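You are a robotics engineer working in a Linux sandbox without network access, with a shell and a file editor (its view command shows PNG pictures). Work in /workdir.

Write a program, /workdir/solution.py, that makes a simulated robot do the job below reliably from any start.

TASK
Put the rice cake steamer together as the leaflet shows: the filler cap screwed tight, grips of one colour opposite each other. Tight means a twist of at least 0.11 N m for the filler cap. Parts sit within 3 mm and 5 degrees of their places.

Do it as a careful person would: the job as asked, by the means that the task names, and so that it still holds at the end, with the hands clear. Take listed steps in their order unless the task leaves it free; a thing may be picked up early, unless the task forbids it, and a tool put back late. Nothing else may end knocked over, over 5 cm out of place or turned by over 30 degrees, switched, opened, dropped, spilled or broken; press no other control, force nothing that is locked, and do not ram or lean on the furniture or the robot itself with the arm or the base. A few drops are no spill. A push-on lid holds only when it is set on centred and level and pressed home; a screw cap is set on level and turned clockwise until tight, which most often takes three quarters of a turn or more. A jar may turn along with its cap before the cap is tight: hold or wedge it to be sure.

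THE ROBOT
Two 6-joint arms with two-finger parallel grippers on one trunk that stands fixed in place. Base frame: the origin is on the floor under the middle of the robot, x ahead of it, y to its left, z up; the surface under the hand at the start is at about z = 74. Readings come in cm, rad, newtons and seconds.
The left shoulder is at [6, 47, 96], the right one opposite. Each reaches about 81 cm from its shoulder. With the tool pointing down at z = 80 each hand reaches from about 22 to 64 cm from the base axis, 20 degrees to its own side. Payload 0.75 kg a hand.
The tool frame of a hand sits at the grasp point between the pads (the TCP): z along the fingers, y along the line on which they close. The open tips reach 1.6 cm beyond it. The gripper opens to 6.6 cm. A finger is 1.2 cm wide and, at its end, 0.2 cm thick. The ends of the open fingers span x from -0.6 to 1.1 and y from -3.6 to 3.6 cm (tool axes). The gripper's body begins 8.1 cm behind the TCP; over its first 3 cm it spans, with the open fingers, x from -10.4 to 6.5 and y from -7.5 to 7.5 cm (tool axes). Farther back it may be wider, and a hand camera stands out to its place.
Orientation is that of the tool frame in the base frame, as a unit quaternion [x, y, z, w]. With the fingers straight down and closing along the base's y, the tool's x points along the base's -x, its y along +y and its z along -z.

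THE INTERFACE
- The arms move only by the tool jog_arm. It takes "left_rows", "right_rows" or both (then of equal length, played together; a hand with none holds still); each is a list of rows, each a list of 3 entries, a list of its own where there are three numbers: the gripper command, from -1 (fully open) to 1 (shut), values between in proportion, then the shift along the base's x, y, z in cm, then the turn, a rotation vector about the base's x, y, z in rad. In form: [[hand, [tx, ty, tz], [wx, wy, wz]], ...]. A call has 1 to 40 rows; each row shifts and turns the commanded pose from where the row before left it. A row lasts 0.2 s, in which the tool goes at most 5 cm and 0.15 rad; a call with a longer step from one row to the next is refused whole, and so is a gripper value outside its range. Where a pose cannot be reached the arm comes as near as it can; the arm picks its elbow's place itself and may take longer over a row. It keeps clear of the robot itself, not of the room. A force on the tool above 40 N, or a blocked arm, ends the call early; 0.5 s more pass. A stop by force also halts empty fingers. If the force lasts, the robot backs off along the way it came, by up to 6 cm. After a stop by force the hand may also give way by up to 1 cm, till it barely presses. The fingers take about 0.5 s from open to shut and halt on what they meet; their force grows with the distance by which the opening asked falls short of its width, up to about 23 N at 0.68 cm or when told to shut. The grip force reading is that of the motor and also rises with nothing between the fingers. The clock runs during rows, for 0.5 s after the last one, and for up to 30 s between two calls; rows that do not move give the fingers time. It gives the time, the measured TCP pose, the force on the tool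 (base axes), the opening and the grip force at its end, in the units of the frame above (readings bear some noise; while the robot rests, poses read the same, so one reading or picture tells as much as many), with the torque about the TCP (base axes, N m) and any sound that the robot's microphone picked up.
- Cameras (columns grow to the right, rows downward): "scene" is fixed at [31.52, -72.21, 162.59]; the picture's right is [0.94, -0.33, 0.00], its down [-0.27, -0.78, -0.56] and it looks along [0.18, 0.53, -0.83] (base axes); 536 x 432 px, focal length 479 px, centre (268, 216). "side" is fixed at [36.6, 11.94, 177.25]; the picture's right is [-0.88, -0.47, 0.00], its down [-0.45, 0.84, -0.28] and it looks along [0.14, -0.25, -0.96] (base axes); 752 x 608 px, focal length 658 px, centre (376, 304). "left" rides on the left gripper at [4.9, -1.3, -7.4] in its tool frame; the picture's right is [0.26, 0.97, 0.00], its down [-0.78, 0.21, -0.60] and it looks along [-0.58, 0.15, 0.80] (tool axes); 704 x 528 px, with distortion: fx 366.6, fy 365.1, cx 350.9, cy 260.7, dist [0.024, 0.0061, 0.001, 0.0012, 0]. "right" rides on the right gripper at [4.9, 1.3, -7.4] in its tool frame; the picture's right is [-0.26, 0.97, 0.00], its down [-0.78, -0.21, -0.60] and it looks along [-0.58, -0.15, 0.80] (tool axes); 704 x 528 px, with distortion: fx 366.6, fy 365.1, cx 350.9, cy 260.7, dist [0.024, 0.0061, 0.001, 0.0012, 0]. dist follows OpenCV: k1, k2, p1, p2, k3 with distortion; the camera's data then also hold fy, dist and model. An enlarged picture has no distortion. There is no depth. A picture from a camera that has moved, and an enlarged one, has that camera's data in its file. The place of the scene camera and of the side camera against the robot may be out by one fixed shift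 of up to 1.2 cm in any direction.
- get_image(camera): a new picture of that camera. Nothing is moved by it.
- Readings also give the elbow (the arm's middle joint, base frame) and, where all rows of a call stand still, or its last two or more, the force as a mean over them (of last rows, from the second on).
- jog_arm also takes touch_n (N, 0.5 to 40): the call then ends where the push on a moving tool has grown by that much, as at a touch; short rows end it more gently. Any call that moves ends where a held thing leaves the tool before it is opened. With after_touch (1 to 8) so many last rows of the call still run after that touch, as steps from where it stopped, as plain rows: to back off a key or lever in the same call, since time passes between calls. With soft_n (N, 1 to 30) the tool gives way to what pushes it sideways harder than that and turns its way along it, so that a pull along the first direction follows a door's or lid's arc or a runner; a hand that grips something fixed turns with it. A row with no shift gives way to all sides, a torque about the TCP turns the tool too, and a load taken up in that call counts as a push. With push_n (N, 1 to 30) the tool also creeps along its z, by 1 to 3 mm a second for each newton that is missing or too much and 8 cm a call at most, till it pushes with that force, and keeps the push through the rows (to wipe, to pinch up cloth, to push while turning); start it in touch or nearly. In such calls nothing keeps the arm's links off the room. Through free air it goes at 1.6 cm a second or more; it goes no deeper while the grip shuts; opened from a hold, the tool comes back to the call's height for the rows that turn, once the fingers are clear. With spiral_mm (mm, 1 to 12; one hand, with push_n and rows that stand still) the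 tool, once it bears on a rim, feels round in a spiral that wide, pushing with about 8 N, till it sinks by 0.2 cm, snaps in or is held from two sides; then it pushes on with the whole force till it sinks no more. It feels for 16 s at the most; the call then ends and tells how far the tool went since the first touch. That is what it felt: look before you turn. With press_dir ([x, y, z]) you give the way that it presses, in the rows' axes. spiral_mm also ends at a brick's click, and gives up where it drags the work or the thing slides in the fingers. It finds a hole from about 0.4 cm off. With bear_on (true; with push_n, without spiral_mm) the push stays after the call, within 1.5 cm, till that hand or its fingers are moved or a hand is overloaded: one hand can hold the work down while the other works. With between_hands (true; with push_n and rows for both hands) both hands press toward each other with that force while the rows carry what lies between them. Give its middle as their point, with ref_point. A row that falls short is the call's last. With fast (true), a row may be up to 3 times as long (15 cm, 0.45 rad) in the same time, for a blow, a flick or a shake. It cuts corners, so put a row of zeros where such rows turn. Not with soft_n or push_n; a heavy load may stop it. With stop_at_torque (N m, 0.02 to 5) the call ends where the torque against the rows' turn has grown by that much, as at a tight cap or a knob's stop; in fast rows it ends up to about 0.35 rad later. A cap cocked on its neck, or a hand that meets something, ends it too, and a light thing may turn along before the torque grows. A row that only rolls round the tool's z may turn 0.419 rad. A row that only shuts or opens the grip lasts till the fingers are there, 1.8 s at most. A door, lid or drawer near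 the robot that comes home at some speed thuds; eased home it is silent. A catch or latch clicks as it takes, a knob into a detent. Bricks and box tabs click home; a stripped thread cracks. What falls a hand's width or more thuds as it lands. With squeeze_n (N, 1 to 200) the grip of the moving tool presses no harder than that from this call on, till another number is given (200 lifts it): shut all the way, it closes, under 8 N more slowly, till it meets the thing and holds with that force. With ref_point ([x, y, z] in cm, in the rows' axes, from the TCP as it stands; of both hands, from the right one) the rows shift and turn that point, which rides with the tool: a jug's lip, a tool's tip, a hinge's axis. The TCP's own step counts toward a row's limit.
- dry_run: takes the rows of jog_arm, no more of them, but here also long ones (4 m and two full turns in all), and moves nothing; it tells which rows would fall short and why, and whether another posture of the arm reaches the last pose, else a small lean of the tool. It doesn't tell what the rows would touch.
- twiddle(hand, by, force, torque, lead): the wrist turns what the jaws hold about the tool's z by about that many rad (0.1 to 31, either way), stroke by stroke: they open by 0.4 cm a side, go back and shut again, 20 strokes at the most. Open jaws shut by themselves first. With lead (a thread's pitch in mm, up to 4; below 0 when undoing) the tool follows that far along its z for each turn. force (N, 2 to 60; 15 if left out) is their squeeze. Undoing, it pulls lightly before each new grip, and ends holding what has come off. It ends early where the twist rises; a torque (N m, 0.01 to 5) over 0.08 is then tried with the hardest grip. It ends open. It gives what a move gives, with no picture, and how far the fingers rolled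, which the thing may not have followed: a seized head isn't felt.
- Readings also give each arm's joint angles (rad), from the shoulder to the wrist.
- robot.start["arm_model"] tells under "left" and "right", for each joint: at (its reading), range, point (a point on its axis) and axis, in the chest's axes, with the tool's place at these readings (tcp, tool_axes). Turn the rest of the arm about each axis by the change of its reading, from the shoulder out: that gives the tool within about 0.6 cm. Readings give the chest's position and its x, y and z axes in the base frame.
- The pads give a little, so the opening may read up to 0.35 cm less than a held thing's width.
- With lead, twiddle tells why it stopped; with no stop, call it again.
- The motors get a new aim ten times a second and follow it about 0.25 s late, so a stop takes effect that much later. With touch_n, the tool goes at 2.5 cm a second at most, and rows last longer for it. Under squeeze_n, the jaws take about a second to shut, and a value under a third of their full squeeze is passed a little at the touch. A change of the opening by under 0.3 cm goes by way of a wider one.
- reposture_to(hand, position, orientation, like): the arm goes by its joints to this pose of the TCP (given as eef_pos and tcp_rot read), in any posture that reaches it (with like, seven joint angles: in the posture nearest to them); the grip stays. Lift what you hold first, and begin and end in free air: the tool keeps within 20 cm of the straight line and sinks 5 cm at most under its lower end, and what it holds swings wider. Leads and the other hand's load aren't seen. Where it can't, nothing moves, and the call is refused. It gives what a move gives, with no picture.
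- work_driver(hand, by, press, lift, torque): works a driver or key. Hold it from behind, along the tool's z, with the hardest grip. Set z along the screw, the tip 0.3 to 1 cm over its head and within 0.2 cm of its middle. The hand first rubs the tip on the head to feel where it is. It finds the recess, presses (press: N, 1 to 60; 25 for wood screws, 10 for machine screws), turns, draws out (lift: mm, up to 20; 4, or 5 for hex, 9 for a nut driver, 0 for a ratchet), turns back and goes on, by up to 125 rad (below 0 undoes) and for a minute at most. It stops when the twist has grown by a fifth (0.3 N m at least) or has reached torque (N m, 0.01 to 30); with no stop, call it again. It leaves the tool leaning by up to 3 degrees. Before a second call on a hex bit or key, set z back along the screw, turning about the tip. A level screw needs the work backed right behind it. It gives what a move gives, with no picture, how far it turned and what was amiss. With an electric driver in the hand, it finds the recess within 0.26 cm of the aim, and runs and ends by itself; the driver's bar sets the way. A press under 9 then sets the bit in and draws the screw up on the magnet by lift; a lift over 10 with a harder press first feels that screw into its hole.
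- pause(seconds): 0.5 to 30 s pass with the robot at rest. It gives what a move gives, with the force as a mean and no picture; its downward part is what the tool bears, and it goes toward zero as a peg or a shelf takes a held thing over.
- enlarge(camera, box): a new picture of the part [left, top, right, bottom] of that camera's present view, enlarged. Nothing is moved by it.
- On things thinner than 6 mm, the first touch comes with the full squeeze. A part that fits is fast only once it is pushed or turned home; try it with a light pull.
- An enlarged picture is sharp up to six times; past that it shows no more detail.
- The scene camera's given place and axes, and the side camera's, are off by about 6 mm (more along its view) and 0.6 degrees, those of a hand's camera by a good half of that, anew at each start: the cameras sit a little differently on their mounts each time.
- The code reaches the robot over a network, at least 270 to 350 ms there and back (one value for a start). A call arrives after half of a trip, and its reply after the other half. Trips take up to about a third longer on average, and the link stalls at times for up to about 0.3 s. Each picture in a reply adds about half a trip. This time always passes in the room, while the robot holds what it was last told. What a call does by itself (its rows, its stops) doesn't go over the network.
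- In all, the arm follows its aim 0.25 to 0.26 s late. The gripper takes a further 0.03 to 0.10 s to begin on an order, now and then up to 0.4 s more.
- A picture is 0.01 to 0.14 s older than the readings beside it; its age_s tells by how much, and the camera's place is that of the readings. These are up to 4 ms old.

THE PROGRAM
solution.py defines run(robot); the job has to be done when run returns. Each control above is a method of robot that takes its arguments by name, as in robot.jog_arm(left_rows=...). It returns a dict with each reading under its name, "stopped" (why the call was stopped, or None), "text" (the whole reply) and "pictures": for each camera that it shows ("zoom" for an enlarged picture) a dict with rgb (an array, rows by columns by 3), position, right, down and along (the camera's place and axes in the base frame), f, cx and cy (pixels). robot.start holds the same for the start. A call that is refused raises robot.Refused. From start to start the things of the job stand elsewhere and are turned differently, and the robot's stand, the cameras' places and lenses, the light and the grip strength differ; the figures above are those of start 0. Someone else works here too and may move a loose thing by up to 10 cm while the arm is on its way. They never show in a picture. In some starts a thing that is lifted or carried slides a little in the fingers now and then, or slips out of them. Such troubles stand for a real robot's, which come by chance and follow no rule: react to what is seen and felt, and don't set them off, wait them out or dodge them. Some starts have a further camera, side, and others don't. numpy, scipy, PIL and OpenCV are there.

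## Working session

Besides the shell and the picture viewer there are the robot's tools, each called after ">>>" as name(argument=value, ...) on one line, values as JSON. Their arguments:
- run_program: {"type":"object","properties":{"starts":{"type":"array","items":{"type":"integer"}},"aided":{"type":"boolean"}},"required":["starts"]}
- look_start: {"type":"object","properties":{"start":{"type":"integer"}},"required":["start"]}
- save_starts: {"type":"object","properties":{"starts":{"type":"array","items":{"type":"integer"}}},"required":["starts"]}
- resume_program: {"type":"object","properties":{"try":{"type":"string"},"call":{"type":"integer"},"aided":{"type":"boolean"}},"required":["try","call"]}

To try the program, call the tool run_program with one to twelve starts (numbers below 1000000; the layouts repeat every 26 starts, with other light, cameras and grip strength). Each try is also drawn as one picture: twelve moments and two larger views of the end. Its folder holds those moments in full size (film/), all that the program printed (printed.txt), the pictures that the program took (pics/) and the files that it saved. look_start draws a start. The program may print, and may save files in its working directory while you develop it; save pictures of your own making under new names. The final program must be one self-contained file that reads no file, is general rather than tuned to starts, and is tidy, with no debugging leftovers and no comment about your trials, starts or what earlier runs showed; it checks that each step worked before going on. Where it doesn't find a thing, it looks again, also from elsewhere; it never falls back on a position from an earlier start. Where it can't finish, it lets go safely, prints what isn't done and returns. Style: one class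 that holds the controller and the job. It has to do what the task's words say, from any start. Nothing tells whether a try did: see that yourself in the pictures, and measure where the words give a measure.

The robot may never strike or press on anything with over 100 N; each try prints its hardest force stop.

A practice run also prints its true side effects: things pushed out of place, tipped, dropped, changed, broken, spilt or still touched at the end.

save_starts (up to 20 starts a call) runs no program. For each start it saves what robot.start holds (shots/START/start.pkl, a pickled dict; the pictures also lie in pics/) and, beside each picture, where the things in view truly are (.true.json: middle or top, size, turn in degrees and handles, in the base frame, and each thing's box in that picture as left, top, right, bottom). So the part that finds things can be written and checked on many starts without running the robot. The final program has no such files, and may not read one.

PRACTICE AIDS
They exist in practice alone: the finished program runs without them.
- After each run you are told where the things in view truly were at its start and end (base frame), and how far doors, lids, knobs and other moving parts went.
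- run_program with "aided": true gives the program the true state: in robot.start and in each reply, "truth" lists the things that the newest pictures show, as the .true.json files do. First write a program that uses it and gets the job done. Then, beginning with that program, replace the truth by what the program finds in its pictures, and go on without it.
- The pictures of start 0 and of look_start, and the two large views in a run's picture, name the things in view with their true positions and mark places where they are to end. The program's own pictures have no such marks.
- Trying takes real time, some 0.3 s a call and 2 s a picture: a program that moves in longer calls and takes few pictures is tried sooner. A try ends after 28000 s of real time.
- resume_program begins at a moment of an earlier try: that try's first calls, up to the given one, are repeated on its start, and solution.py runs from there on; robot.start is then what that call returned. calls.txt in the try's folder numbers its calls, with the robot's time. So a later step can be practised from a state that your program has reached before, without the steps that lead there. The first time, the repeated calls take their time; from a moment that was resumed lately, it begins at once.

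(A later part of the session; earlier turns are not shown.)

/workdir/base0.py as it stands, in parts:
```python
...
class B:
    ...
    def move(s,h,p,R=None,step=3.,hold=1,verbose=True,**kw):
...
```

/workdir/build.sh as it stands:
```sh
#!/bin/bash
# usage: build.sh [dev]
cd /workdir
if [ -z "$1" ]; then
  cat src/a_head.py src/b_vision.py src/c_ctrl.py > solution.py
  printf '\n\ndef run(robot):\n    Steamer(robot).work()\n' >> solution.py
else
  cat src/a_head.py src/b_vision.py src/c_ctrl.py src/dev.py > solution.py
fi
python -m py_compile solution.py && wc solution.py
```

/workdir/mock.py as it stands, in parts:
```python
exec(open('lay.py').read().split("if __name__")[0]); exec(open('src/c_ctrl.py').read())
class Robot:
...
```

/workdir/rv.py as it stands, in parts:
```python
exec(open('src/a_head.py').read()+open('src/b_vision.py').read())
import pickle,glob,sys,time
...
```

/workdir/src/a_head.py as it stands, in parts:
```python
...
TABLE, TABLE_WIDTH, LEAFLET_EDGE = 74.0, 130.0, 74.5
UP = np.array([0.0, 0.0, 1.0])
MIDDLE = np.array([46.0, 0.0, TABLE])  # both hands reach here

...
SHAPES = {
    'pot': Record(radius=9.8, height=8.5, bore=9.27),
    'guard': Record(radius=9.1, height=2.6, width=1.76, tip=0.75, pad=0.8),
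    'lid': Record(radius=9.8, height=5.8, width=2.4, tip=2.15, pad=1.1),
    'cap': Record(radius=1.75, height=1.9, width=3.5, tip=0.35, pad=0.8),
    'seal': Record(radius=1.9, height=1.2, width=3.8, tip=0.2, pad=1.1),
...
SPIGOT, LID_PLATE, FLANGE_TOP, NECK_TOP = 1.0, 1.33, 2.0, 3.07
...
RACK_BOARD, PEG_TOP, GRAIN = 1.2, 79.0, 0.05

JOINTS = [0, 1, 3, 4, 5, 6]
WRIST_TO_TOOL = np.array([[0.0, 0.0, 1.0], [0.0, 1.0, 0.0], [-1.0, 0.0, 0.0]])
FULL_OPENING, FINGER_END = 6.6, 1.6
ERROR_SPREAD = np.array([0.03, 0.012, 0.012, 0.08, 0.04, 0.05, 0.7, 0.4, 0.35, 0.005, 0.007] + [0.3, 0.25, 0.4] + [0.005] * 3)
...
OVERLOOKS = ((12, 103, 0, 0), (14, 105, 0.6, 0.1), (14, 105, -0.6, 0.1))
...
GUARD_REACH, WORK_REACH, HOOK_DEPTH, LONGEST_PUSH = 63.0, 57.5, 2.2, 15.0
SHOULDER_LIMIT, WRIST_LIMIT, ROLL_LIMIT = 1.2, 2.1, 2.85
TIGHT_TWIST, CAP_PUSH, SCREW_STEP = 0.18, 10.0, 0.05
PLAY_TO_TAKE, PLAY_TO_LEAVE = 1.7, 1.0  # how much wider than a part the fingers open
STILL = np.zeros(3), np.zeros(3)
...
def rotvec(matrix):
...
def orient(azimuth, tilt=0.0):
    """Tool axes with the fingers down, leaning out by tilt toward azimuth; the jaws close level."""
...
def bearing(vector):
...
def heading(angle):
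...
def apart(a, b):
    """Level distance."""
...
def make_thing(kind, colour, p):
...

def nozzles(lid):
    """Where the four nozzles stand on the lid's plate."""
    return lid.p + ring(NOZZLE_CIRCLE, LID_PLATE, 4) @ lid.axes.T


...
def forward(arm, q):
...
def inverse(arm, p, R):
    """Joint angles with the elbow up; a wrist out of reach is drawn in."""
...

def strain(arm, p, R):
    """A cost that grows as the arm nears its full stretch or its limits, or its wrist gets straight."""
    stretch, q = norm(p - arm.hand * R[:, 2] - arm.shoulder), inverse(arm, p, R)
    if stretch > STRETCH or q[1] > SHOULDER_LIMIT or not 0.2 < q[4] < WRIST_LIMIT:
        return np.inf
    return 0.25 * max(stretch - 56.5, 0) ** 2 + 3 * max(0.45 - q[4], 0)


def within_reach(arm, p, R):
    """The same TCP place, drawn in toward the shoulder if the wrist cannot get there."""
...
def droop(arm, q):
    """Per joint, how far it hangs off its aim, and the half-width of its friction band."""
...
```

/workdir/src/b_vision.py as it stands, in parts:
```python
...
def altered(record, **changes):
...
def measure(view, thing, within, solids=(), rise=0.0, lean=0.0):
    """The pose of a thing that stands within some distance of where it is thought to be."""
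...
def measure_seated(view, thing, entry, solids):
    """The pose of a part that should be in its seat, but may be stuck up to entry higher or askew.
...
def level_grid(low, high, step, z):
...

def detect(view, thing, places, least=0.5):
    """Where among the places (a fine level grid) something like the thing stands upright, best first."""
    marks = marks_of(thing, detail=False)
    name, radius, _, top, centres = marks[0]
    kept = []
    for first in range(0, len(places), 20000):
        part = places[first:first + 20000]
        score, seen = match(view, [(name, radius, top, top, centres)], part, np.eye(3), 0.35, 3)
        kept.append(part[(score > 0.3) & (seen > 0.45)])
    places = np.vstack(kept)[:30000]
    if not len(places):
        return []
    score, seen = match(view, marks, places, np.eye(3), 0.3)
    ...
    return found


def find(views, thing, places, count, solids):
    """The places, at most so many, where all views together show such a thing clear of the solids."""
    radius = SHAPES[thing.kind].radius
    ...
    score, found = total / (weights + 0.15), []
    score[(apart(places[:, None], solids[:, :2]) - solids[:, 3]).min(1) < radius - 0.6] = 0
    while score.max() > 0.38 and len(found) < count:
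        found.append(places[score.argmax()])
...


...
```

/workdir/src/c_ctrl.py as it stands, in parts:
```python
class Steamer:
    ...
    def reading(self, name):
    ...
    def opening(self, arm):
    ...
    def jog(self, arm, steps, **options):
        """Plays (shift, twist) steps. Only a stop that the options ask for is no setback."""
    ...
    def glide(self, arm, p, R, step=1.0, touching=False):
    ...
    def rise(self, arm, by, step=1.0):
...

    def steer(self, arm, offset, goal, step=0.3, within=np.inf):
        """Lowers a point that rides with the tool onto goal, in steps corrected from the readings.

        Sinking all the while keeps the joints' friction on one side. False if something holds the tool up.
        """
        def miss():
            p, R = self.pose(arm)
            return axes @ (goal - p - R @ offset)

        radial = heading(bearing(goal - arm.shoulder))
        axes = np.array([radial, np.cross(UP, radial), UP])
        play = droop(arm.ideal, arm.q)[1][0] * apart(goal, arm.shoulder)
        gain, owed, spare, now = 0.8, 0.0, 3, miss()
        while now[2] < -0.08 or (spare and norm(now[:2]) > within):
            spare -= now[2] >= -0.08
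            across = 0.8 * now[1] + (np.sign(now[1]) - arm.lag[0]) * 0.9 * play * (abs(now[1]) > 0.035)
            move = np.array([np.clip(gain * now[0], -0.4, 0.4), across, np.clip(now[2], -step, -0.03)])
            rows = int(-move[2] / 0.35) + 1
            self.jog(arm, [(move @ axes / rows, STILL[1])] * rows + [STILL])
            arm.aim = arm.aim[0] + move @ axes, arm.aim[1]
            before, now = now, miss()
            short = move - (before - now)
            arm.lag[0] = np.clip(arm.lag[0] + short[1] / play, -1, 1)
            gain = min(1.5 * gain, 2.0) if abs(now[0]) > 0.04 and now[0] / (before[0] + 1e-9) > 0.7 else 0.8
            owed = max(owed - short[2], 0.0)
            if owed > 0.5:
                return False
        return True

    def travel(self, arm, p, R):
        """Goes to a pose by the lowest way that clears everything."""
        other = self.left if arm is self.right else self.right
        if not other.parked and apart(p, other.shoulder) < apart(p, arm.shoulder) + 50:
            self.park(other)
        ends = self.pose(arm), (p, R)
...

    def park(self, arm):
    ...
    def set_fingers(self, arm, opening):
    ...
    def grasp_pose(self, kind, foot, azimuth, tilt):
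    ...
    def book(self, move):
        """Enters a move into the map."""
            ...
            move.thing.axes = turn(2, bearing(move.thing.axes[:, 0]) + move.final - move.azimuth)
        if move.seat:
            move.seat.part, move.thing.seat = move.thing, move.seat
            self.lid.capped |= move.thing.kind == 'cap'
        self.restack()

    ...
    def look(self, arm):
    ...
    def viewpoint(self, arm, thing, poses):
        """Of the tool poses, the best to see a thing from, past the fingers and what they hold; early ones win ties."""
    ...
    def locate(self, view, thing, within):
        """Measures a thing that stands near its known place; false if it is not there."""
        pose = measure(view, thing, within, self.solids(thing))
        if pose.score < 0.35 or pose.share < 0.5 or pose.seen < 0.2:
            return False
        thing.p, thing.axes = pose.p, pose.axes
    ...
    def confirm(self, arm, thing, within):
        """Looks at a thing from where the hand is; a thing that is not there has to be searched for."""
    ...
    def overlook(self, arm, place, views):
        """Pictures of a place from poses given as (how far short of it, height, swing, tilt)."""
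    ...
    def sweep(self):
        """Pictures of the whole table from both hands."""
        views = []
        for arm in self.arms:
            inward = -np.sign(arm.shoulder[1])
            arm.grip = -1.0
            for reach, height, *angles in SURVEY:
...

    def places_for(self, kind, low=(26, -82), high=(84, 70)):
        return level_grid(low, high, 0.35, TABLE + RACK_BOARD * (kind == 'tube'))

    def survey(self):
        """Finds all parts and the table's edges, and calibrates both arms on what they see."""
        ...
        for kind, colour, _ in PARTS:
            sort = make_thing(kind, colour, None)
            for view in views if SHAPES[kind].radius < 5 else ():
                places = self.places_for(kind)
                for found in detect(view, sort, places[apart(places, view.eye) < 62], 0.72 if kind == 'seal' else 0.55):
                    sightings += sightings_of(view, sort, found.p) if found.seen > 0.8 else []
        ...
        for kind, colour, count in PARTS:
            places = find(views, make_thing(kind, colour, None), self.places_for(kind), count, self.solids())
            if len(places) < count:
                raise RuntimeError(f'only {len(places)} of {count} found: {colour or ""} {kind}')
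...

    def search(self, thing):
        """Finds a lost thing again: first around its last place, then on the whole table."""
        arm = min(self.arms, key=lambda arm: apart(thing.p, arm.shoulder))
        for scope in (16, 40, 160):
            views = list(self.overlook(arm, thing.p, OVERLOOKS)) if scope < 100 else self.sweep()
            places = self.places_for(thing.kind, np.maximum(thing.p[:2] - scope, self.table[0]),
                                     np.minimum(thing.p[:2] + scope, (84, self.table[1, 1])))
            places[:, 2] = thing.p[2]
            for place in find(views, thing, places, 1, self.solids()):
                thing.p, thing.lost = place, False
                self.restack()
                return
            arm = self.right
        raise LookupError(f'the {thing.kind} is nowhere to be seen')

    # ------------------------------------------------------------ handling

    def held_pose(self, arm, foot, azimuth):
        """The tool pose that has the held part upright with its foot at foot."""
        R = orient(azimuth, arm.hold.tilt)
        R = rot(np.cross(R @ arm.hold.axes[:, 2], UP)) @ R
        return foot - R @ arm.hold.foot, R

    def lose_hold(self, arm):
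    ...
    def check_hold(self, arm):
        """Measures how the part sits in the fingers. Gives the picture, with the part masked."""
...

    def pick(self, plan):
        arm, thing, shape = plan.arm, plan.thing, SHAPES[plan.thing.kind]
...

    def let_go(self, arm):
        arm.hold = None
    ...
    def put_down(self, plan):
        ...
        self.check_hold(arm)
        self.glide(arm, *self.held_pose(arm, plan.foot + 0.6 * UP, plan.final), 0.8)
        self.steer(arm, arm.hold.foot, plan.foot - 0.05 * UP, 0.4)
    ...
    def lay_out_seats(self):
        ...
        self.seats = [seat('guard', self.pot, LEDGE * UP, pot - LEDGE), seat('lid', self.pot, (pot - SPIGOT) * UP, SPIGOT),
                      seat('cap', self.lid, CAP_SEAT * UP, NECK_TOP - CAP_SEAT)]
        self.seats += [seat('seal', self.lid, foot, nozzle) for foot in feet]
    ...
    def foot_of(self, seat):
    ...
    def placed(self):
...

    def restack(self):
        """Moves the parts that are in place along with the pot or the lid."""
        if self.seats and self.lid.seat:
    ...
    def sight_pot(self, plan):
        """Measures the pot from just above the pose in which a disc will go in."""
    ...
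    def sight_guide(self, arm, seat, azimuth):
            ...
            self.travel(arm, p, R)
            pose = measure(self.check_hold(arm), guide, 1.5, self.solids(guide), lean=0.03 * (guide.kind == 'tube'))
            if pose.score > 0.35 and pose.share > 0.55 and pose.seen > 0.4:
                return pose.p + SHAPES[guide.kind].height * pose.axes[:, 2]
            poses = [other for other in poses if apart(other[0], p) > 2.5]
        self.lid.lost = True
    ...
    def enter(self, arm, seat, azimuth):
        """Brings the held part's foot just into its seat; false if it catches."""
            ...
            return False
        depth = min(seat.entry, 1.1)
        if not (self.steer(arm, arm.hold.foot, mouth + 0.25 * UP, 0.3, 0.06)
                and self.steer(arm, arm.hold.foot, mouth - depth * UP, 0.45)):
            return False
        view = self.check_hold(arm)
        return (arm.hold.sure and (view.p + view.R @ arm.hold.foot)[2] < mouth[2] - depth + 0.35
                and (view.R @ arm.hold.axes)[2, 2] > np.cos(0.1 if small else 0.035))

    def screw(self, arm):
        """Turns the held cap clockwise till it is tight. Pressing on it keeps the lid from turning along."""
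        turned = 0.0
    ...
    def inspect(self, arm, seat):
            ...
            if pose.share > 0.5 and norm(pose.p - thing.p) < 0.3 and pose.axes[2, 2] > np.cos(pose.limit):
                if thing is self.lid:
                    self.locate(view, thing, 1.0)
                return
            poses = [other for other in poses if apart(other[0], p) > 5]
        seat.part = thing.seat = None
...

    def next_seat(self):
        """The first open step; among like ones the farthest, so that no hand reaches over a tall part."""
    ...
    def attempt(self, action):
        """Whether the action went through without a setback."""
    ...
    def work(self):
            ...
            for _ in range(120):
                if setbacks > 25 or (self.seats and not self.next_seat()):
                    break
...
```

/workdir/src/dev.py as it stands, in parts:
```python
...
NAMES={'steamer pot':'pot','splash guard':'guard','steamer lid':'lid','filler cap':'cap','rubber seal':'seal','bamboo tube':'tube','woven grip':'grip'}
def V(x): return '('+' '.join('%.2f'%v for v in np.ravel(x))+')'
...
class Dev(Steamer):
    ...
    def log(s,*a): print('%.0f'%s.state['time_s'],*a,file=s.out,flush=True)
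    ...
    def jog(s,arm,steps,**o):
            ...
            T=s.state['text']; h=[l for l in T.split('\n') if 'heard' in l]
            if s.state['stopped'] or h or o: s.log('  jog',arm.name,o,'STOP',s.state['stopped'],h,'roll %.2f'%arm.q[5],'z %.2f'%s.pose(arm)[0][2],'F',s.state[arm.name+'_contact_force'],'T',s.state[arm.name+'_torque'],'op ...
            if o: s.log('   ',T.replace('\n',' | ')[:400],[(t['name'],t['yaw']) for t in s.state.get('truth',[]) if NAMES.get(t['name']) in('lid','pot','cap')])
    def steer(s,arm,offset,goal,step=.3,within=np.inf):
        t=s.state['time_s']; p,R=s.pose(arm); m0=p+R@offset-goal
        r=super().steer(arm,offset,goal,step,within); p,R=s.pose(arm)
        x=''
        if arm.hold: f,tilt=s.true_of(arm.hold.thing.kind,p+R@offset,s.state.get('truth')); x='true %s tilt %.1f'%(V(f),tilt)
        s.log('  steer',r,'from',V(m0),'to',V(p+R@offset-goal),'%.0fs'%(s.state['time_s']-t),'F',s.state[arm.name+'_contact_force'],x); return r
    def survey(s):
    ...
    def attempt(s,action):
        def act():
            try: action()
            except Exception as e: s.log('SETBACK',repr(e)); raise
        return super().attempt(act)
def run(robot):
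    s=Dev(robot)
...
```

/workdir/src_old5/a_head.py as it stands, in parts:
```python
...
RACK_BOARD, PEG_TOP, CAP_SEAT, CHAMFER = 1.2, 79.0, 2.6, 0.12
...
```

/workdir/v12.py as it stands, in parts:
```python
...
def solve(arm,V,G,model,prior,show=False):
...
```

```bash
cd /workdir && python - <<'EOF'
p='src/c_ctrl.py'; s=open(p).read()
def between(s,a,b,new):
    i=s.index(a); j=s.index(b,i); return s[:i]+new+s[j:]
def rep(s,a,b):
    assert s.count(a)==1,(a,s.count(a)); return s.replace(a,b)
s=between(s,'    def steer(','    def travel(','''    def steer(self, arm, offset, goal, step=0.3, within=np.inf):
        """Lowers a point that rides with the tool onto goal, in steps corrected from the readings.

        Shoulder and elbow have much play, so they never turn back; the wrist makes up for them.
        False if something holds the tool up.
        """
        def miss():
            p, R = self.pose(arm)
            return np.r_[goal - p - R @ offset, rotvec(axes @ R.T)]

        axes, band, slope = self.pose(arm)[1], droop(arm.ideal, arm.q)[1], jacobian(arm, arm.q, offset)
        sinks = np.linalg.solve(slope, np.r_[-UP, 0 * UP]) * HEAVY_JOINTS
        bounds = np.where(sinks > 0, 0, -np.inf), np.where(sinks < 0, 0, np.inf)
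        weights, owed, spare = np.array([1, 1, 1, 3, 3, 1.0]), 0.0, 3
        for _ in range(40):
            wanted, before = miss(), arm.q
            if wanted[2] > -0.08 and (not spare or norm(wanted[:2]) < within):
                return True
            spare -= wanted[2] > -0.08
            wanted[:3] = np.clip(wanted[:3], [-0.4, -0.4, -step], [0.4, 0.4, 0.0])
            change = optimize.lsq_linear(weights[:, None] * slope, weights * wanted, bounds, method='bvls').x
            light = ~HEAVY_JOINTS & (abs(change) * norm(weights[:, None] * slope, axis=0) > 0.02)
            change = change * (light | HEAVY_JOINTS) + 0.8 * light * (np.sign(change) - arm.lag) * band
            p, R = forward(arm.ideal, inverse(arm.ideal, *arm.aim) + change)
            self.jog(arm, [((p - arm.aim[0]) / 2, rotvec(R @ arm.aim[1].T) / 2)] * 2 + [STILL])
            moved = arm.q - before
            arm.lag = np.where((moved * change > 0) & (abs(moved) > 0.001), np.sign(change),
                               np.clip(arm.lag + (change - moved) / band, -1, 1))
            arm.aim, owed = (p, R), max(owed + slope[2] @ moved - wanted[2], 0.0)
            if self.state[arm.name + '_contact_force'][2] > (6.5 if owed > 0.4 else 14.0):
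                break
        return False

''')
s=rep(s,"            self.lid.capped |= move.thing.kind == 'cap'\n","")
s=rep(s,"""        if move.seat:
            move.seat.part, move.thing.seat = move.thing, move.seat
        self.restack()
""","""        self.set_seat(move.thing, move.seat)
""")
s=rep(s,"""    def restack(self):
""","""    def set_seat(self, thing, seat):
        \"\"\"Enters into the map in which seat a thing is, if in any.\"\"\"
        if thing.seat:
            thing.seat.part = None
        if seat:
            seat.part = thing
        thing.seat = seat
        self.lid.load = sum(part.seat.base is self.lid for part in self.placed())
        self.restack()

    def restack(self):
""")
s=rep(s,"""        pose = measure(view, thing, within, self.solids(thing))
        if pose.score < 0.35 or pose.share < 0.5 or pose.seen < 0.2:
""","""        perched = thing.p[2] > TABLE + 2 and not thing.seat
        pose = measure(view, thing, within, self.solids(thing), rise=0.2 * perched)
        if pose.score < 0.35 or pose.share < 0.45 or pose.seen < 0.2:
""")
s=between(s,'    def places_for(','    def survey(','''    def places_for(self, kind, solids, low=(26, -82), high=(84, 70)):
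        """A fine grid of the places where such a thing could stand: on the table, or on a broad solid."""
        places, radius = level_grid(low, high, 0.35, TABLE + RACK_BOARD * (kind == 'tube')), SHAPES[kind].radius
        for solid in sorted(solids, key=lambda solid: solid[4]):
            distance, (bore, outer, top) = apart(places, solid), solid[2:]
            if bore < 0 and radius < outer - 1:
                places[distance < outer - radius + 0.6, 2] = top
            meets = (places[:, 2] < top - 0.3) & (bore + 0.6 - radius < distance) & (distance < outer + radius - 0.6)
            places = places[~meets]
        return places

''')
s=rep(s,"""            sort = make_thing(kind, colour, None)
            for view in views if SHAPES[kind].radius < 5 else ():
                places = self.places_for(kind)
""","""            sort, places = make_thing(kind, colour, None), self.places_for(kind, ())
            for view in views if SHAPES[kind].radius < 5 else ():
""")
s=rep(s,"""            places = find(views, make_thing(kind, colour, None), self.places_for(kind), count, self.solids())
""","""            places = self.places_for(kind, self.solids())
            places = places[(places[:, 2] < TABLE + 2) & (apart(places[:, None], self.solids()).min(1) > 0)]
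            places = find(views, make_thing(kind, colour, None), places, count, self.solids())
""")
s=between(s,'    def search(','    # ------------------------------------------------------------ handling','''    def search(self, thing):
        """Finds a lost thing again: in its seat, around its last place, or on the whole table."""
        seat = self.next_seat()
        if thing.kind == seat.kind and not thing.seat and apart(thing.p, self.foot_of(seat)) < 2.5:
            self.inspect(self.right, thing, seat)
        arm = min(self.arms, key=lambda arm: apart(thing.p, arm.shoulder))
        solids = self.solids(self.pot, *self.placed()) if thing is self.pot or thing.seat else self.solids()
        for scope in (16, 40, 160):
            if not thing.lost:
                return
            views = list(self.overlook(arm, thing.p, OVERLOOKS)) if scope < 100 else self.sweep()
            places = self.places_for(thing.kind, solids, np.maximum(thing.p[:2] - scope, self.table[0]),
                                     np.minimum(thing.p[:2] + scope, (84, self.table[1, 1])))
            if thing.seat:
                places[:, 2] = thing.p[2]
            for place in find(views, thing, places, 1, solids):
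                thing.p, thing.lost = place, False
                self.restack()
            arm = self.right
        if thing.lost:
            raise LookupError(f'the {thing.kind} is nowhere to be seen')

''')
s=between(s,'    def pick(','    def let_go(','''    def grasp(self, plan):
        """Closes the fingers on a thing that the hand is over."""
        arm, thing, shape = plan.arm, plan.thing, SHAPES[plan.thing.kind]
        arm.grip = 1 - 2 * (shape.width + PLAY_TO_TAKE) / FULL_OPENING
        self.glide(arm, *self.grasp_pose(thing.kind, thing.p + hover(thing) * UP, plan.azimuth, plan.tilt), 1.2)
        self.confirm(arm, thing, 0.8)
        p, R = self.grasp_pose(thing.kind, thing.p, plan.azimuth, plan.tilt)
        self.glide(arm, p + 0.9 * UP, R, 0.8)
        reached = self.steer(arm, 0 * UP, p, 0.45, 0.1)
        if reached:
            self.set_fingers(arm, 0)
        if not reached or not -0.45 < self.opening(arm) - shape.width < (1.1 if thing.kind == 'lid' else 0.25):
            thing.lost = True
            raise RuntimeError(f'the fingers missed the {thing.kind}')

    def pick(self, plan):
        arm, thing, start = plan.arm, plan.thing, plan.thing.p
        p, R = self.grasp_pose(thing.kind, start + (hover(thing) + 3) * UP, plan.azimuth, plan.tilt)
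        arm.grip = -1.0
        self.travel(arm, within_reach(arm, p - 3 * R[:, 2], R), R)
        self.confirm(arm, thing, 3.0)
        if apart(thing.p, start) > 1.2:
            raise RuntimeError(f'the {thing.kind} has moved')
        self.grasp(plan)
        p, R = self.pose(arm)
        arm.hold = Record(thing=thing, tilt=plan.tilt, azimuth=plan.azimuth, foot=R.T @ (thing.p - p) * [1, 0, 1],
                          axes=R.T @ thing.axes, sure=False,
                          origin=altered(plan, foot=thing.p, final=plan.azimuth, seat=None))
        around = self.solids()
        around = around[apart(around, thing.p) < around[:, 3] + SHAPES[thing.kind].radius - 0.3]
        self.rise(arm, max(around[:, 4].max(initial=0) + 1.2 - thing.p[2], 2.5), 0.7)
        self.check_hold(arm)

''')
s=rep(s,"self.glide(arm, *self.held_pose(arm, plan.foot + 0.6 * UP, plan.final), 0.8)","self.glide(arm, *self.held_pose(arm, plan.foot + 0.8 * UP, plan.final), 0.8)")
s=rep(s,"seat('cap', self.lid, CAP_SEAT * UP, NECK_TOP - CAP_SEAT)]","seat('cap', self.lid, FLANGE_TOP * UP, NECK_TOP - FLANGE_TOP)]")
s=rep(s,"""            pose = measure(self.check_hold(arm), guide, 1.5, self.solids(guide), lean=0.03 * (guide.kind == 'tube'))
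            if pose.score > 0.35 and pose.share > 0.55 and pose.seen > 0.4:
                return pose.p + SHAPES[guide.kind].height * pose.axes[:, 2]
""","""            view = self.check_hold(arm)
            for within, least in ((0.45, 0.55), (1.5, 0.7)):
                pose = measure(view, guide, within, self.solids(guide), lean=0.03 * (guide.kind == 'tube'))
                if pose.score > 0.35 and pose.share > least and pose.seen > least - 0.15:
                    return pose.p + SHAPES[guide.kind].height * pose.axes[:, 2]
""")
s=between(s,"        depth = min(seat.entry, 1.1)\n",'    def next_seat(','''        depth = CAP_START if seat.kind == 'cap' else min(seat.entry, 1.1)
        if not (self.steer(arm, arm.hold.foot, mouth + 0.25 * UP, 0.3, 0.06)
                and self.steer(arm, arm.hold.foot, mouth - depth * UP, 0.45)):
            return False
        view = self.check_hold(arm)
        return (arm.hold.sure and (view.p + view.R @ arm.hold.foot)[2] < mouth[2] - min(depth - 0.2, 0.6)
                and (view.R @ arm.hold.axes)[2, 2] > np.cos(0.1 if small else 0.035))

    def insert(self, plan, azimuth):
        """Takes a part and brings it down to its seat, or the cap to the start of its thread."""
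        arm, thing, seat = plan.arm, plan.thing, plan.seat
        if seat.base is self.pot:
            self.sight_pot(plan)
        self.pick(plan)
        for _ in range(4 if seat.base is self.lid else 2):
            if self.enter(arm, seat, azimuth):
                break
            self.rise(arm, 2.5, 0.6)
        else:
            raise RuntimeError(f'the {thing.kind} does not go in')
        p, R = self.pose(arm)
        thing.p = p + R @ arm.hold.foot
        if seat.entry > 1.1:
            goal = np.r_[(self.foot_of(seat) if thing.kind == 'grip' else thing.p)[:2], plan.foot[2]]
            self.glide(arm, p + goal - thing.p + 0.6 * UP, R, 0.5, touching=True)
            self.steer(arm, arm.hold.foot, goal - 0.05 * UP, 0.45)

    def turn_cap(self, arm):
        """One stroke clockwise; true if the cap is tight. Pressing on it keeps the lid from turning along."""
        def twist():
            return -self.reading(arm.name)[1][:, 2] @ self.state[arm.name + '_torque']

        def roll(step, rows):
            return [(0 * UP, step * arm.aim[1][:, 2])] * rows

        self.jog(arm, roll((STROKE - arm.q[5]) / 40, 40), push_n=CAP_PUSH, stop_at_torque=0.12)
        if not self.state['stopped'] and twist() < TIGHT_TWIST:
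            return False
        for _ in range(2):
            self.jog(arm, roll(0.04, 4) + [STILL] * 2, push_n=CAP_PUSH)
            tight = twist() > TIGHT_TWIST
        return tight

    def screw_on(self, plan):
        """Sets the cap on the neck, unless it is there, and turns it, taking hold anew till it is tight."""
        arm, cap = plan.arm, plan.thing
        wound = altered(plan, azimuth=bearing(self.lid.p - arm.shoulder) + STROKE + arm.offsets[5])
        if apart(cap.p, self.lid.p) > 0.8:
            self.insert(plan, wound.azimuth)
        else:
            self.travel(arm, *self.grasp_pose('cap', cap.p + 5 * UP, wound.azimuth, 0.0))
            self.grasp(wound)
        arm.hold = None
        for _ in range(7):
            if self.turn_cap(arm):
                return
            cap.p = np.r_[self.pose(arm)[0][:2], max(cap.p[2] - PITCH * STROKE / np.pi, plan.foot[2])]
            self.let_go(arm)
            self.rise(arm, hover(cap) + 1)
            self.grasp(wound)
        raise RuntimeError('the cap does not get tight')

    def install(self, plan):
        arm, thing = plan.arm, plan.thing
        if thing.kind == 'cap':
            self.screw_on(plan)
        else:
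            self.insert(plan, plan.final)
        self.let_go(arm)
        self.book(plan)
        top = self.solids()[apart(self.solids(), thing.p) < 7, 4].max()
        self.rise(arm, top + 3 - self.pose(arm)[0][2])
        if not self.inspect(arm, thing, plan.seat):
            raise RuntimeError(f'the {thing.kind} does not sit in its place')

    def inspect(self, arm, thing, seat):
        """Whether a part is seen to sit in the seat. If it is not, it counts as loose, or as lost."""
        self.set_seat(thing, seat)
        azimuth, thing.lost = bearing(thing.p - arm.shoulder), False
        poses = [(np.r_[(thing.p - back * heading(azimuth + swing))[:2], z], orient(azimuth + swing))
                 for z in (thing.p[2] + 11, 100) for back in (6, 10, 14) for swing in (0, 0.6, -0.6, 1.2, -1.2, 2, -2)]
        self.set_fingers(arm, FULL_OPENING)
        self.look(arm)
        misfit = None
        for _ in range(3):
            p, R = self.viewpoint(arm, thing, poses)
            self.travel(arm, p, R)
            view = self.look(arm)
            if thing is not self.lid:
                self.locate(view, seat.base, 1.0)
            pose = measure_seated(view, thing, seat.entry, self.solids(thing))
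            if pose.share > 0.5:
                if (apart(pose.p, thing.p) < 0.7 and abs(pose.p[2] - thing.p[2]) < 0.35
                        and pose.axes[2, 2] > np.cos(pose.limit)):
                    return thing is not self.lid or self.locate(view, thing, 1.0) or True
                misfit = pose
            poses = [other for other in poses if apart(other[0], p) > 5]
        self.set_seat(thing, None)
        thing.lost = misfit is None
        if misfit:
            thing.p, thing.axes = misfit.p, misfit.axes
        return False

''')
s=rep(s,"""                    return thing is not self.lid or self.locate(view, thing, 1.0) or True
""","""                    if thing is self.lid:
                        self.locate(view, thing, 1.0)
                    return True
""")
s=rep(s,"""            places = self.places_for(kind, self.solids())
            places = places[(places[:, 2] < TABLE + 2) & (apart(places[:, None], self.solids()).min(1) > 0)]
            places = find(views, make_thing(kind, colour, None), places, count, self.solids())
""","""            places = self.places_for(kind, self.solids())
            clear = (apart(places[:, None], self.solids()) > self.solids()[:, 3]).all(1)
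            places = find(views, make_thing(kind, colour, None), places[clear], count, self.solids())
""")
s=rep(s,"""        for arm in self.arms:
            self.attempt(lambda: self.park(arm))
""","""        if not smooth:
            self.attempt(self.recover)
        for arm in self.arms:
            self.attempt(lambda: self.park(arm))
""")
s=rep(s,"if setbacks > 25 or","if setbacks > 15 or")
open(p,'w').write(s)

p='src/b_vision.py'; s=open(p).read()
s=rep(s,"""    score[(apart(places[:, None], solids[:, :2]) - solids[:, 3]).min(1) < radius - 0.6] = 0
""","")
s=rep(s,"such a thing clear of the solids.","such a thing past the solids.")
open(p,'w').write(s)

p='src/a_head.py'; s=open(p).read()
s=rep(s,"width=2.4, tip=2.15, pad=1.1)","width=2.4, tip=2.25, pad=0.8)")
s=rep(s,"width=3.5, tip=0.35, pad=0.8)","width=3.5, tip=0.55, pad=1.0)")
s=rep(s,"TIGHT_TWIST, CAP_PUSH, SCREW_STEP = 0.18, 10.0, 0.05\n","TIGHT_TWIST, CAP_PUSH, CAP_START, PITCH, STROKE = 0.2, 5.0, 0.32, 0.2, 2.65\n")
s=rep(s,"SHOULDER_LIMIT, WRIST_LIMIT, ROLL_LIMIT = 1.2, 2.1, 2.85","SHOULDER_LIMIT, WRIST_LIMIT = 1.2, 2.1")
s=rep(s,"JOINTS = [0, 1, 3, 4, 5, 6]\n","JOINTS = [0, 1, 3, 4, 5, 6]\nHEAVY_JOINTS = np.array([False, True, True, False, False, False])\n")
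s=rep(s,"def nozzles(lid):",'''def hover(thing):
    """How far over their hold on a thing the fingertips are clear of it."""
    return 2.5 if thing.kind == 'lid' else SHAPES[thing.kind].height - SHAPES[thing.kind].tip + 1.2


def nozzles(lid):''')
s=rep(s,"def strain(arm, p, R):",'''def jacobian(arm, q, offset):
    """How a point that rides with the tool shifts, and how the tool turns, with each joint."""
    p, R = forward(arm, q)
    poses = [forward(arm, q + 1e-4 * unit) for unit in np.eye(6)]
    return np.array([np.r_[at - p + (axes - R) @ offset, rotvec(axes @ R.T)] for at, axes in poses]).T / 1e-4


def strain(arm, p, R):''')
open(p,'w').write(s)
EOF
grep -n "ROLL_LIMIT\|capped\|CHAMFER\|CAP_SEAT\|\.bore" src/*.py mock.py | cut -c1-160; cat mock.py | cut -c1-220 | head -70
```

```text
src/a_head.py:244:        return [(x, y, shape.bore, shape.radius, z + shape.height)]
src/c_ctrl.py:297:        walls = (shape.bore, -shape.radius) if apart(goal, start) < LONGEST_PUSH + 2 else (shape.bore,)
exec(open('lay.py').read().split("if __name__")[0]); exec(open('src/c_ctrl.py').read())
class Robot:
    class Refused(Exception): pass
    def __init__(s,i): s.start=pickle.load(open(f'shots/{i}/start.pkl','rb'))
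class Mock(Steamer):
    def __init__(s,i,verbose=False):
        super().__init__(Robot(i)); s.i=i; s.rows=0; s.pics=0; s.calls=0; s.events=[]; s.op={'left':6.6,'right':6.6}; s.verbose=verbose; s.worst=[]
    def opening(s,arm): return s.op[arm.name]
    def jog(s,arm,steps,**o):
        s.rows+=len(steps); s.calls+=1; arm.parked=False
        s.op[arm.name]=(1-arm.grip)*3.3
        if arm.grip==1 and s.want: s.op[arm.name]=SHAPES[s.want.kind].width-.1
    want=None
    def follow(s,arm,path,touching=False):
        s.jog(arm,path); S=s.solids(); O=hand_outline(s.opening(arm)); other=s.left if arm is s.right else s.right
        po,Ro=s.pose(other); Po=np.vstack([hand_outline(6.6)@Ro.T+po,np.linspace(po-other.hand*Ro[:,2],elbow_of(other,other.q),8)])
        caller=sys._getframe(1).f_code.co_name; m=9; mo=99; k=None; lim=None
        for p,R in path:
            q=inverse(arm,p,R); r=s.room(arm,p,R,S,O)
            if r.min()<m: m=r.min(); k=S[r.argmin()]
            P=np.vstack([O@R.T+p,np.linspace(p-arm.hand*R[:,2],elbow_of(arm,q),8)])
            mo=min(mo,cKDTree(Po).query(P)[0].min())
            M=s.state['arm_model'][arm.name]; side=np.sign(M['axis'][0][2]); rg=np.sort(np.array(M['range'])[JOINTS]*np.array([side,1,1,side,1,side])[:,None],axis=1)
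            bad=(q<rg[:,0]+.01)|(q>rg[:,1]-.01)
            if bad.any() or norm(forward(arm,q)[0]-p)>.05: lim=(np.flatnonzero(bad),q)
        arm.q=q
        if (caller=='travel' and m<.6 and k[3]<99) or m<-.3 and caller!='glide' and k[3]<99 or mo<6 or lim: s.events.append(f'[{s.stage} {caller} room {m:.1f} {k} other {mo:.0f} lim {lim}]')
    stage='survey'
    def steer(s,arm,offset,goal,step=.3,within=np.inf):
        p,R=s.pose(arm); n=int(abs((goal-p-R@offset)[2])/step)+1; s.calls+=n; s.rows+=2*n
        arm.q=inverse(arm,goal-R@offset,R); return True
    def look(s,arm):
        s.pics+=1; pic=dict(s.state['pictures'][arm.name]); p,R=s.pose(arm); ax=R@arm.mount[1]
        pic.update(position=p+R@arm.mount[0],right=ax[:,0],down=ax[:,1],along=ax[:,2])
        arm.view=make_view(arm,pic,s.opening(arm)); return arm.view
    def locate(s,view,thing,within):
        seen=match(view,marks_of(thing,False),thing.p[None],thing.axes,.3,10,s.solids(thing))[1][0]
        if seen<.33: s.events.append(f'[{s.stage} {sys._getframe(1).f_code.co_name} seen {thing.kind} {seen:.2f}]')
        return True
    def check_hold(s,arm):
        g=globals(); old=g['measure_held']; g['measure_held']=lambda v,t,h:Record(p=v.p+v.R@h.foot,axes=v.R@h.axes,share=1,count=99)
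        try: return super().check_hold(arm)
        finally: g['measure_held']=old
    def inspect(s,arm,seat):
        g=globals(); old=g['measure_seated']
        def m(v,t,e,solids):
            seen=match(v,marks_of(t),t.p[None],t.axes,.3,10,solids)[1][0]
            if seen<.45: s.events.append(f'[{s.stage} seated seen {seen:.2f}]')
            return Record(p=t.p,axes=t.axes,score=1,share=1,seen=1,limit=1)
        g['measure_seated']=m
        try: return super().inspect(arm,seat)
        finally: g['measure_seated']=old
    def sight_guide(s,arm,seat,az):
        g=globals(); old=g['measure']
        def m(v,t,w,solids=(),**k):
            seen=match(v,marks_of(t),t.p[None],t.axes,.3,10,solids)[1][0]
            if seen<.7: s.events.append(f'[{s.stage} guide seen {seen:.2f}]')
            return Record(p=t.p,axes=t.axes,score=1,share=1,seen=1)
        g['measure']=m
        try: return super().sight_guide(arm,seat,az)
        finally: g['measure']=old
    def survey(s):
        g=globals(); g['white_balance']=lambda v:np.ones(3)
        s.things=[make_thing(t.kind,t.colour,t.p) for t in layout(s.i)]
        for t,u in zip(s.things,layout(s.i)): t.axes=u.axes
        s.pot,s.guard,s.lid=(next(t for t in s.things if t.kind==k) for k in('pot','guard','lid'))
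        low=np.min([t.p[:2]-SHAPES[t.kind].radius for t in s.things],0); high=np.max([t.p[:2]+SHAPES[t.kind].radius for t in s.things],0)
        ry=np.mean([t.p[1] for t in s.things if t.kind=='tube']); e=iter([1,max(ry+96-high[1],50-high[1],4),25]); g['table_edge']=lambda *a:next(e)
        s.map_table([]); s.sweep()
        for arm,disc in((s.right,s.guard),(s.left,s.lid)):
```

```bash
cd /workdir && python - <<'EOF'
p='src/c_ctrl.py'; s=open(p).read()
def between(s,a,b,new):
    i=s.index(a); j=s.index(b,i); return s[:i]+new+s[j:]
def rep(s,a,b):
    assert s.count(a)==1,(a,s.count(a)); return s.replace(a,b)
s=between(s,'    def places_for(','    def survey(','')
s=rep(s,"sort, places = make_thing(kind, colour, None), self.places_for(kind, ())","sort, places = make_thing(kind, colour, None), starting_places(kind)")
s=rep(s,"""            places = self.places_for(kind, self.solids())
            clear = (apart(places[:, None], self.solids()) > self.solids()[:, 3]).all(1)
            places = find(views, make_thing(kind, colour, None), places[clear], count, self.solids())
""","""            places, solids = starting_places(kind), self.solids()
            clear = (apart(places[:, None], solids) - solids[:, 3]).min(1) > SHAPES[kind].radius - 0.6
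            places = find(views, make_thing(kind, colour, None), places[clear], count, solids)
""")
s=rep(s,"""            places = self.places_for(thing.kind, solids, np.maximum(thing.p[:2] - scope, self.table[0]),
                                     np.minimum(thing.p[:2] + scope, (84, self.table[1, 1])))
""","""            places = resting_places(thing.kind, solids, np.maximum(thing.p[:2] - scope, self.table[0]),
                                    np.minimum(thing.p[:2] + scope, (FIELD[1][0], self.table[1, 1])))
""")
s=rep(s,"""            seat.part = thing
        thing.seat = seat
""","""            seat.part, thing.p = thing, self.foot_of(seat)
        thing.seat = seat
""")
open(p,'w').write(s)
p='src/b_vision.py'; s=open(p).read()
s=rep(s,"def detect(",'''def starting_places(kind):
    return level_grid(*FIELD, 0.35, TABLE + RACK_BOARD * (kind == 'tube'))


def resting_places(kind, solids, low, high):
    """A fine grid of the places where a thing could stand: on the table or a broad solid, also about a thin one."""
    places, radius = level_grid(low, high, 0.35, TABLE), SHAPES[kind].radius
    for solid in sorted(solids, key=lambda solid: solid[4]):
        distance, (bore, outer, top) = apart(places, solid), solid[2:]
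        if bore < 0 and radius < outer - 1:
            places[distance < outer - radius + 0.6, 2] = top
        inner = 0.5 if outer < radius - 0.3 else bore + 0.6 - radius
        places = places[(places[:, 2] > top - 0.3) | (distance < inner) | (distance > outer + radius - 0.6)]
    return places


def detect(''')
open(p,'w').write(s)
p='src/a_head.py'; s=open(p).read()
s=rep(s,"0.32, 0.2, 2.65","0.32, 0.2, 2.55")
s=rep(s,"UP = np.array([0.0, 0.0, 1.0])\n","FIELD = (26, -82), (84, 70)  # corners of the area that is searched\nUP = np.array([0.0, 0.0, 1.0])\n")
open(p,'w').write(s)
p='src/dev.py'; s=open(p).read()
s=between(s,"            if s.state['stopped'] or h or o:","    def steer(",'''            tr={NAMES.get(t['name']):t for t in s.state.get('truth',[])}
            if s.state['stopped'] or h or o: s.log('  jog',arm.name,*o.values(),'STOP',(s.state['stopped'] or '')[:90],*h,'roll %.2f'%arm.q[5],V(s.pose(arm)[0]),'F',s.state[arm.name+'_contact_force'],'tau %.2f'%(-s.reading(arm.name)[1][:,2]@s.state[arm.name+'_torque']),'open',s.opening(arm),*[(k,tr[k]['yaw'],tr[k]['centre']) for k in('cap','lid') if k in tr and o])
''')
s=rep(s,"        r=super().steer(arm,offset,goal,step,within); p,R=s.pose(arm)\n","        R0=R; r=super().steer(arm,offset,goal,step,within); p,R=s.pose(arm)\n")
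s=rep(s,"'%.0fs'%(s.state['time_s']-t),","'%.0fs rot %.1f'%(s.state['time_s']-t,np.degrees(norm(rotvec(R@R0.T)))),")
s=rep(s,"            except Exception as e: s.log('SETBACK',repr(e)); raise\n","""            except Exception as e:
                s.log('SETBACK',repr(e),[(t['name'],t['centre'],t['tilt']) for t in s.state.get('truth',[]) if t.get('tilt',0)>8]); raise
""")
open(p,'w').write(s)
p='mock.py'; s=open(p).read()
s=s.replace("def inspect(s,arm,seat):","def turn_cap(s,arm):\n        s.strokes=getattr(s,'strokes',0)+1; arm.q[5]=STROKE; return s.strokes>3\n    def inspect(s,arm,thing,seat):").replace("super().inspect(arm,seat)","super().inspect(arm,thing,seat)")
open(p,'w').write(s)
EOF
sed -n 70,100p mock.py | cut -c1-200; export OMP_NUM_THREADS=1; ./build.sh dev; time python mock.py 10 | cut -c1-900
```

```text
        ry=np.mean([t.p[1] for t in s.things if t.kind=='tube']); e=iter([1,max(ry+96-high[1],50-high[1],4),25]); g['table_edge']=lambda *a:next(e)
        s.map_table([]); s.sweep()
        for arm,disc in((s.right,s.guard),(s.left,s.lid)):
            list(s.overlook(arm,disc.p,CLOSE_UPS)); list(s.overlook(arm,s.pot.p,CLOSE_UPS[:1]))
    def pick(s,plan):
        assert s.hops<22
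        s.want=plan.thing; s.stage=('in ' if plan.seat else 'hop ')+plan.thing.kind; super().pick(plan)
    def let_go(s,arm): s.want=None; super().let_go(arm)
    def screw(s,arm): s.rows+=60
    def put_down(s,plan):
        t=plan.arm.hold.thing; p=t.p.copy(); super().put_down(plan); s.hops+=1
        s.events.append('%s:%s(%d,%d)>(%d,%d)t%d'%(plan.arm.name[0],t.kind,*p[:2],*t.p[:2],round(np.degrees(plan.tilt))))
    hops=0
    def drag(s,pl):
        s.stage='drag'; s.events.append('%s:POT(%d,%d)>(%d,%d)c%.0f'%(pl.arm.name[0],*s.pot.p[:2],*pl.foot[:2],pl.cost)); super().drag(pl)
    def install(s,plan):
        thing=plan.thing
        if plan.cost>6 or plan.tilt>.4: s.events.append(f'IN:{thing.kind}/c{plan.cost:.0f}t{np.degrees(plan.tilt):.0f}')
        super().install(plan)
    def rehearse(s,routes,bound):
        t=time.time(); e=super().rehearse(routes,bound); s.tried.append(round(e))
        if s.verbose: print([np.array(r)[:,:2].round().tolist() if r else [] for r in routes],round(e,1),round(time.time()-t,1))
        return e
    tried=[]
if __name__=='__main__':
    for i in map(int,sys.argv[1:]):
        t=time.time(); m=Mock(i,len(sys.argv)==2); m.tried=[]
        if len(layout(i))!=16: print(i,'layout has',len(layout(i)))
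        try: m.work()
        except AssertionError: pass
        print(f'== {i} cpu {time.time()-t:.0f} rows {m.rows} calls {m.calls} pics {m.pics} hops {m.hops} best {min(m.tried,default=0)} of {len(m.tried)} left {sum(not x.part for x in m.seats)}',' '.jo
 1679 10961 88883 solution.py
[[], [[57.0, -34.0]]] 103.5 1.5
[[], [[57.0, -40.0]]] 101.8 1.5
[[], [[57.0, -46.0]]] 252 1.2
[[[55.0, -20.0]], [[57.0, -34.0]]] 253 1.5
[[[55.0, -20.0]], [[57.0, -40.0]]] 253 1.5
[[[55.0, -20.0]], [[57.0, -46.0]]] 253 1.4
[[[61.0, -18.0]], [[57.0, -34.0]]] 251 1.5
[[[61.0, -18.0]], [[57.0, -40.0]]] 251 1.5
[[[61.0, -18.0]], [[57.0, -46.0]]] 252 1.2
[[[59.0, -24.0]], [[57.0, -34.0]]] 252 1.5
[[[59.0, -24.0]], [[57.0, -40.0]]] 252 2.0
[[[59.0, -24.0]], [[57.0, -46.0]]] 253 1.6
[[[57.0, -30.0]], []] 252 1.5
[[[57.0, -30.0]], [[57.0, -36.0]]] 252 1.8
[[[57.0, -30.0]], [[57.0, -42.0]]] 253 1.5
[[[61.0, -34.0]], []] 253 1.4
[[[61.0, -34.0]], [[57.0, -38.0]]] 252 1.9
[[[61.0, -34.0]], [[57.0, -44.0]]] 253 1.6
[[[59.0, -40.0]], []] 252 2.0
[[[59.0, -40.0]], [[55.0, -44.0]]] 253 1.2
[[[59.0, -40.0]], [[57.0, -50.0]]] 253 1.4
[[[63.0, -44.0]], [[57.0, -44.0]]] 253 1.2
[[[63.0, -44.0]], [[57.0, -50.0]]] 253 1.1
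[[[63.0, -44.0]], [[57.0, -56.0]]] 252 1.5
Setback: the fingers missed the cap
The steamer is put together.
== 10 cpu 50 rows 2751 calls 497 pics 179 hops 4 best 102 of 24 left 0 r:POT(56,-14)>(56,-39)c2 l:lid(56,8)>(54,1)t28 IN:lid/c4t28 [in seal seated seen 0.38] [in seal seated seen 0.38] [in seal seated seen 0.38] l:grip(36,18)>(35,-1)t0 l:grip(48,32)>(35,-1)t0 l:grip(46,25)>(35,-1)t0
real	0m50.648s
user	0m50.266s
sys	0m0.257s
```

```bash
cd /workdir && python - <<'EOF'
p='src/c_ctrl.py'; s=open(p).read()
a="""            self.inspect(self.right, thing, seat)
"""
assert s.count(a)==1
s=s.replace(a,"""            if self.inspect(self.right, thing, seat) and thing.kind == 'cap':
                self.set_seat(thing, None)  # only the twist tells whether it is tight
""")
open(p,'w').write(s)
EOF
sed -i 's/    def let_go(s,arm): s.want=None; super().let_go(arm)/    def let_go(s,arm): s.want=None; super().let_go(arm)\n    def grasp(s,plan): s.want=plan.thing; super().grasp(plan)/' mock.py; ./build.sh dev
```

```text
 1680 10977 88998 solution.py
```

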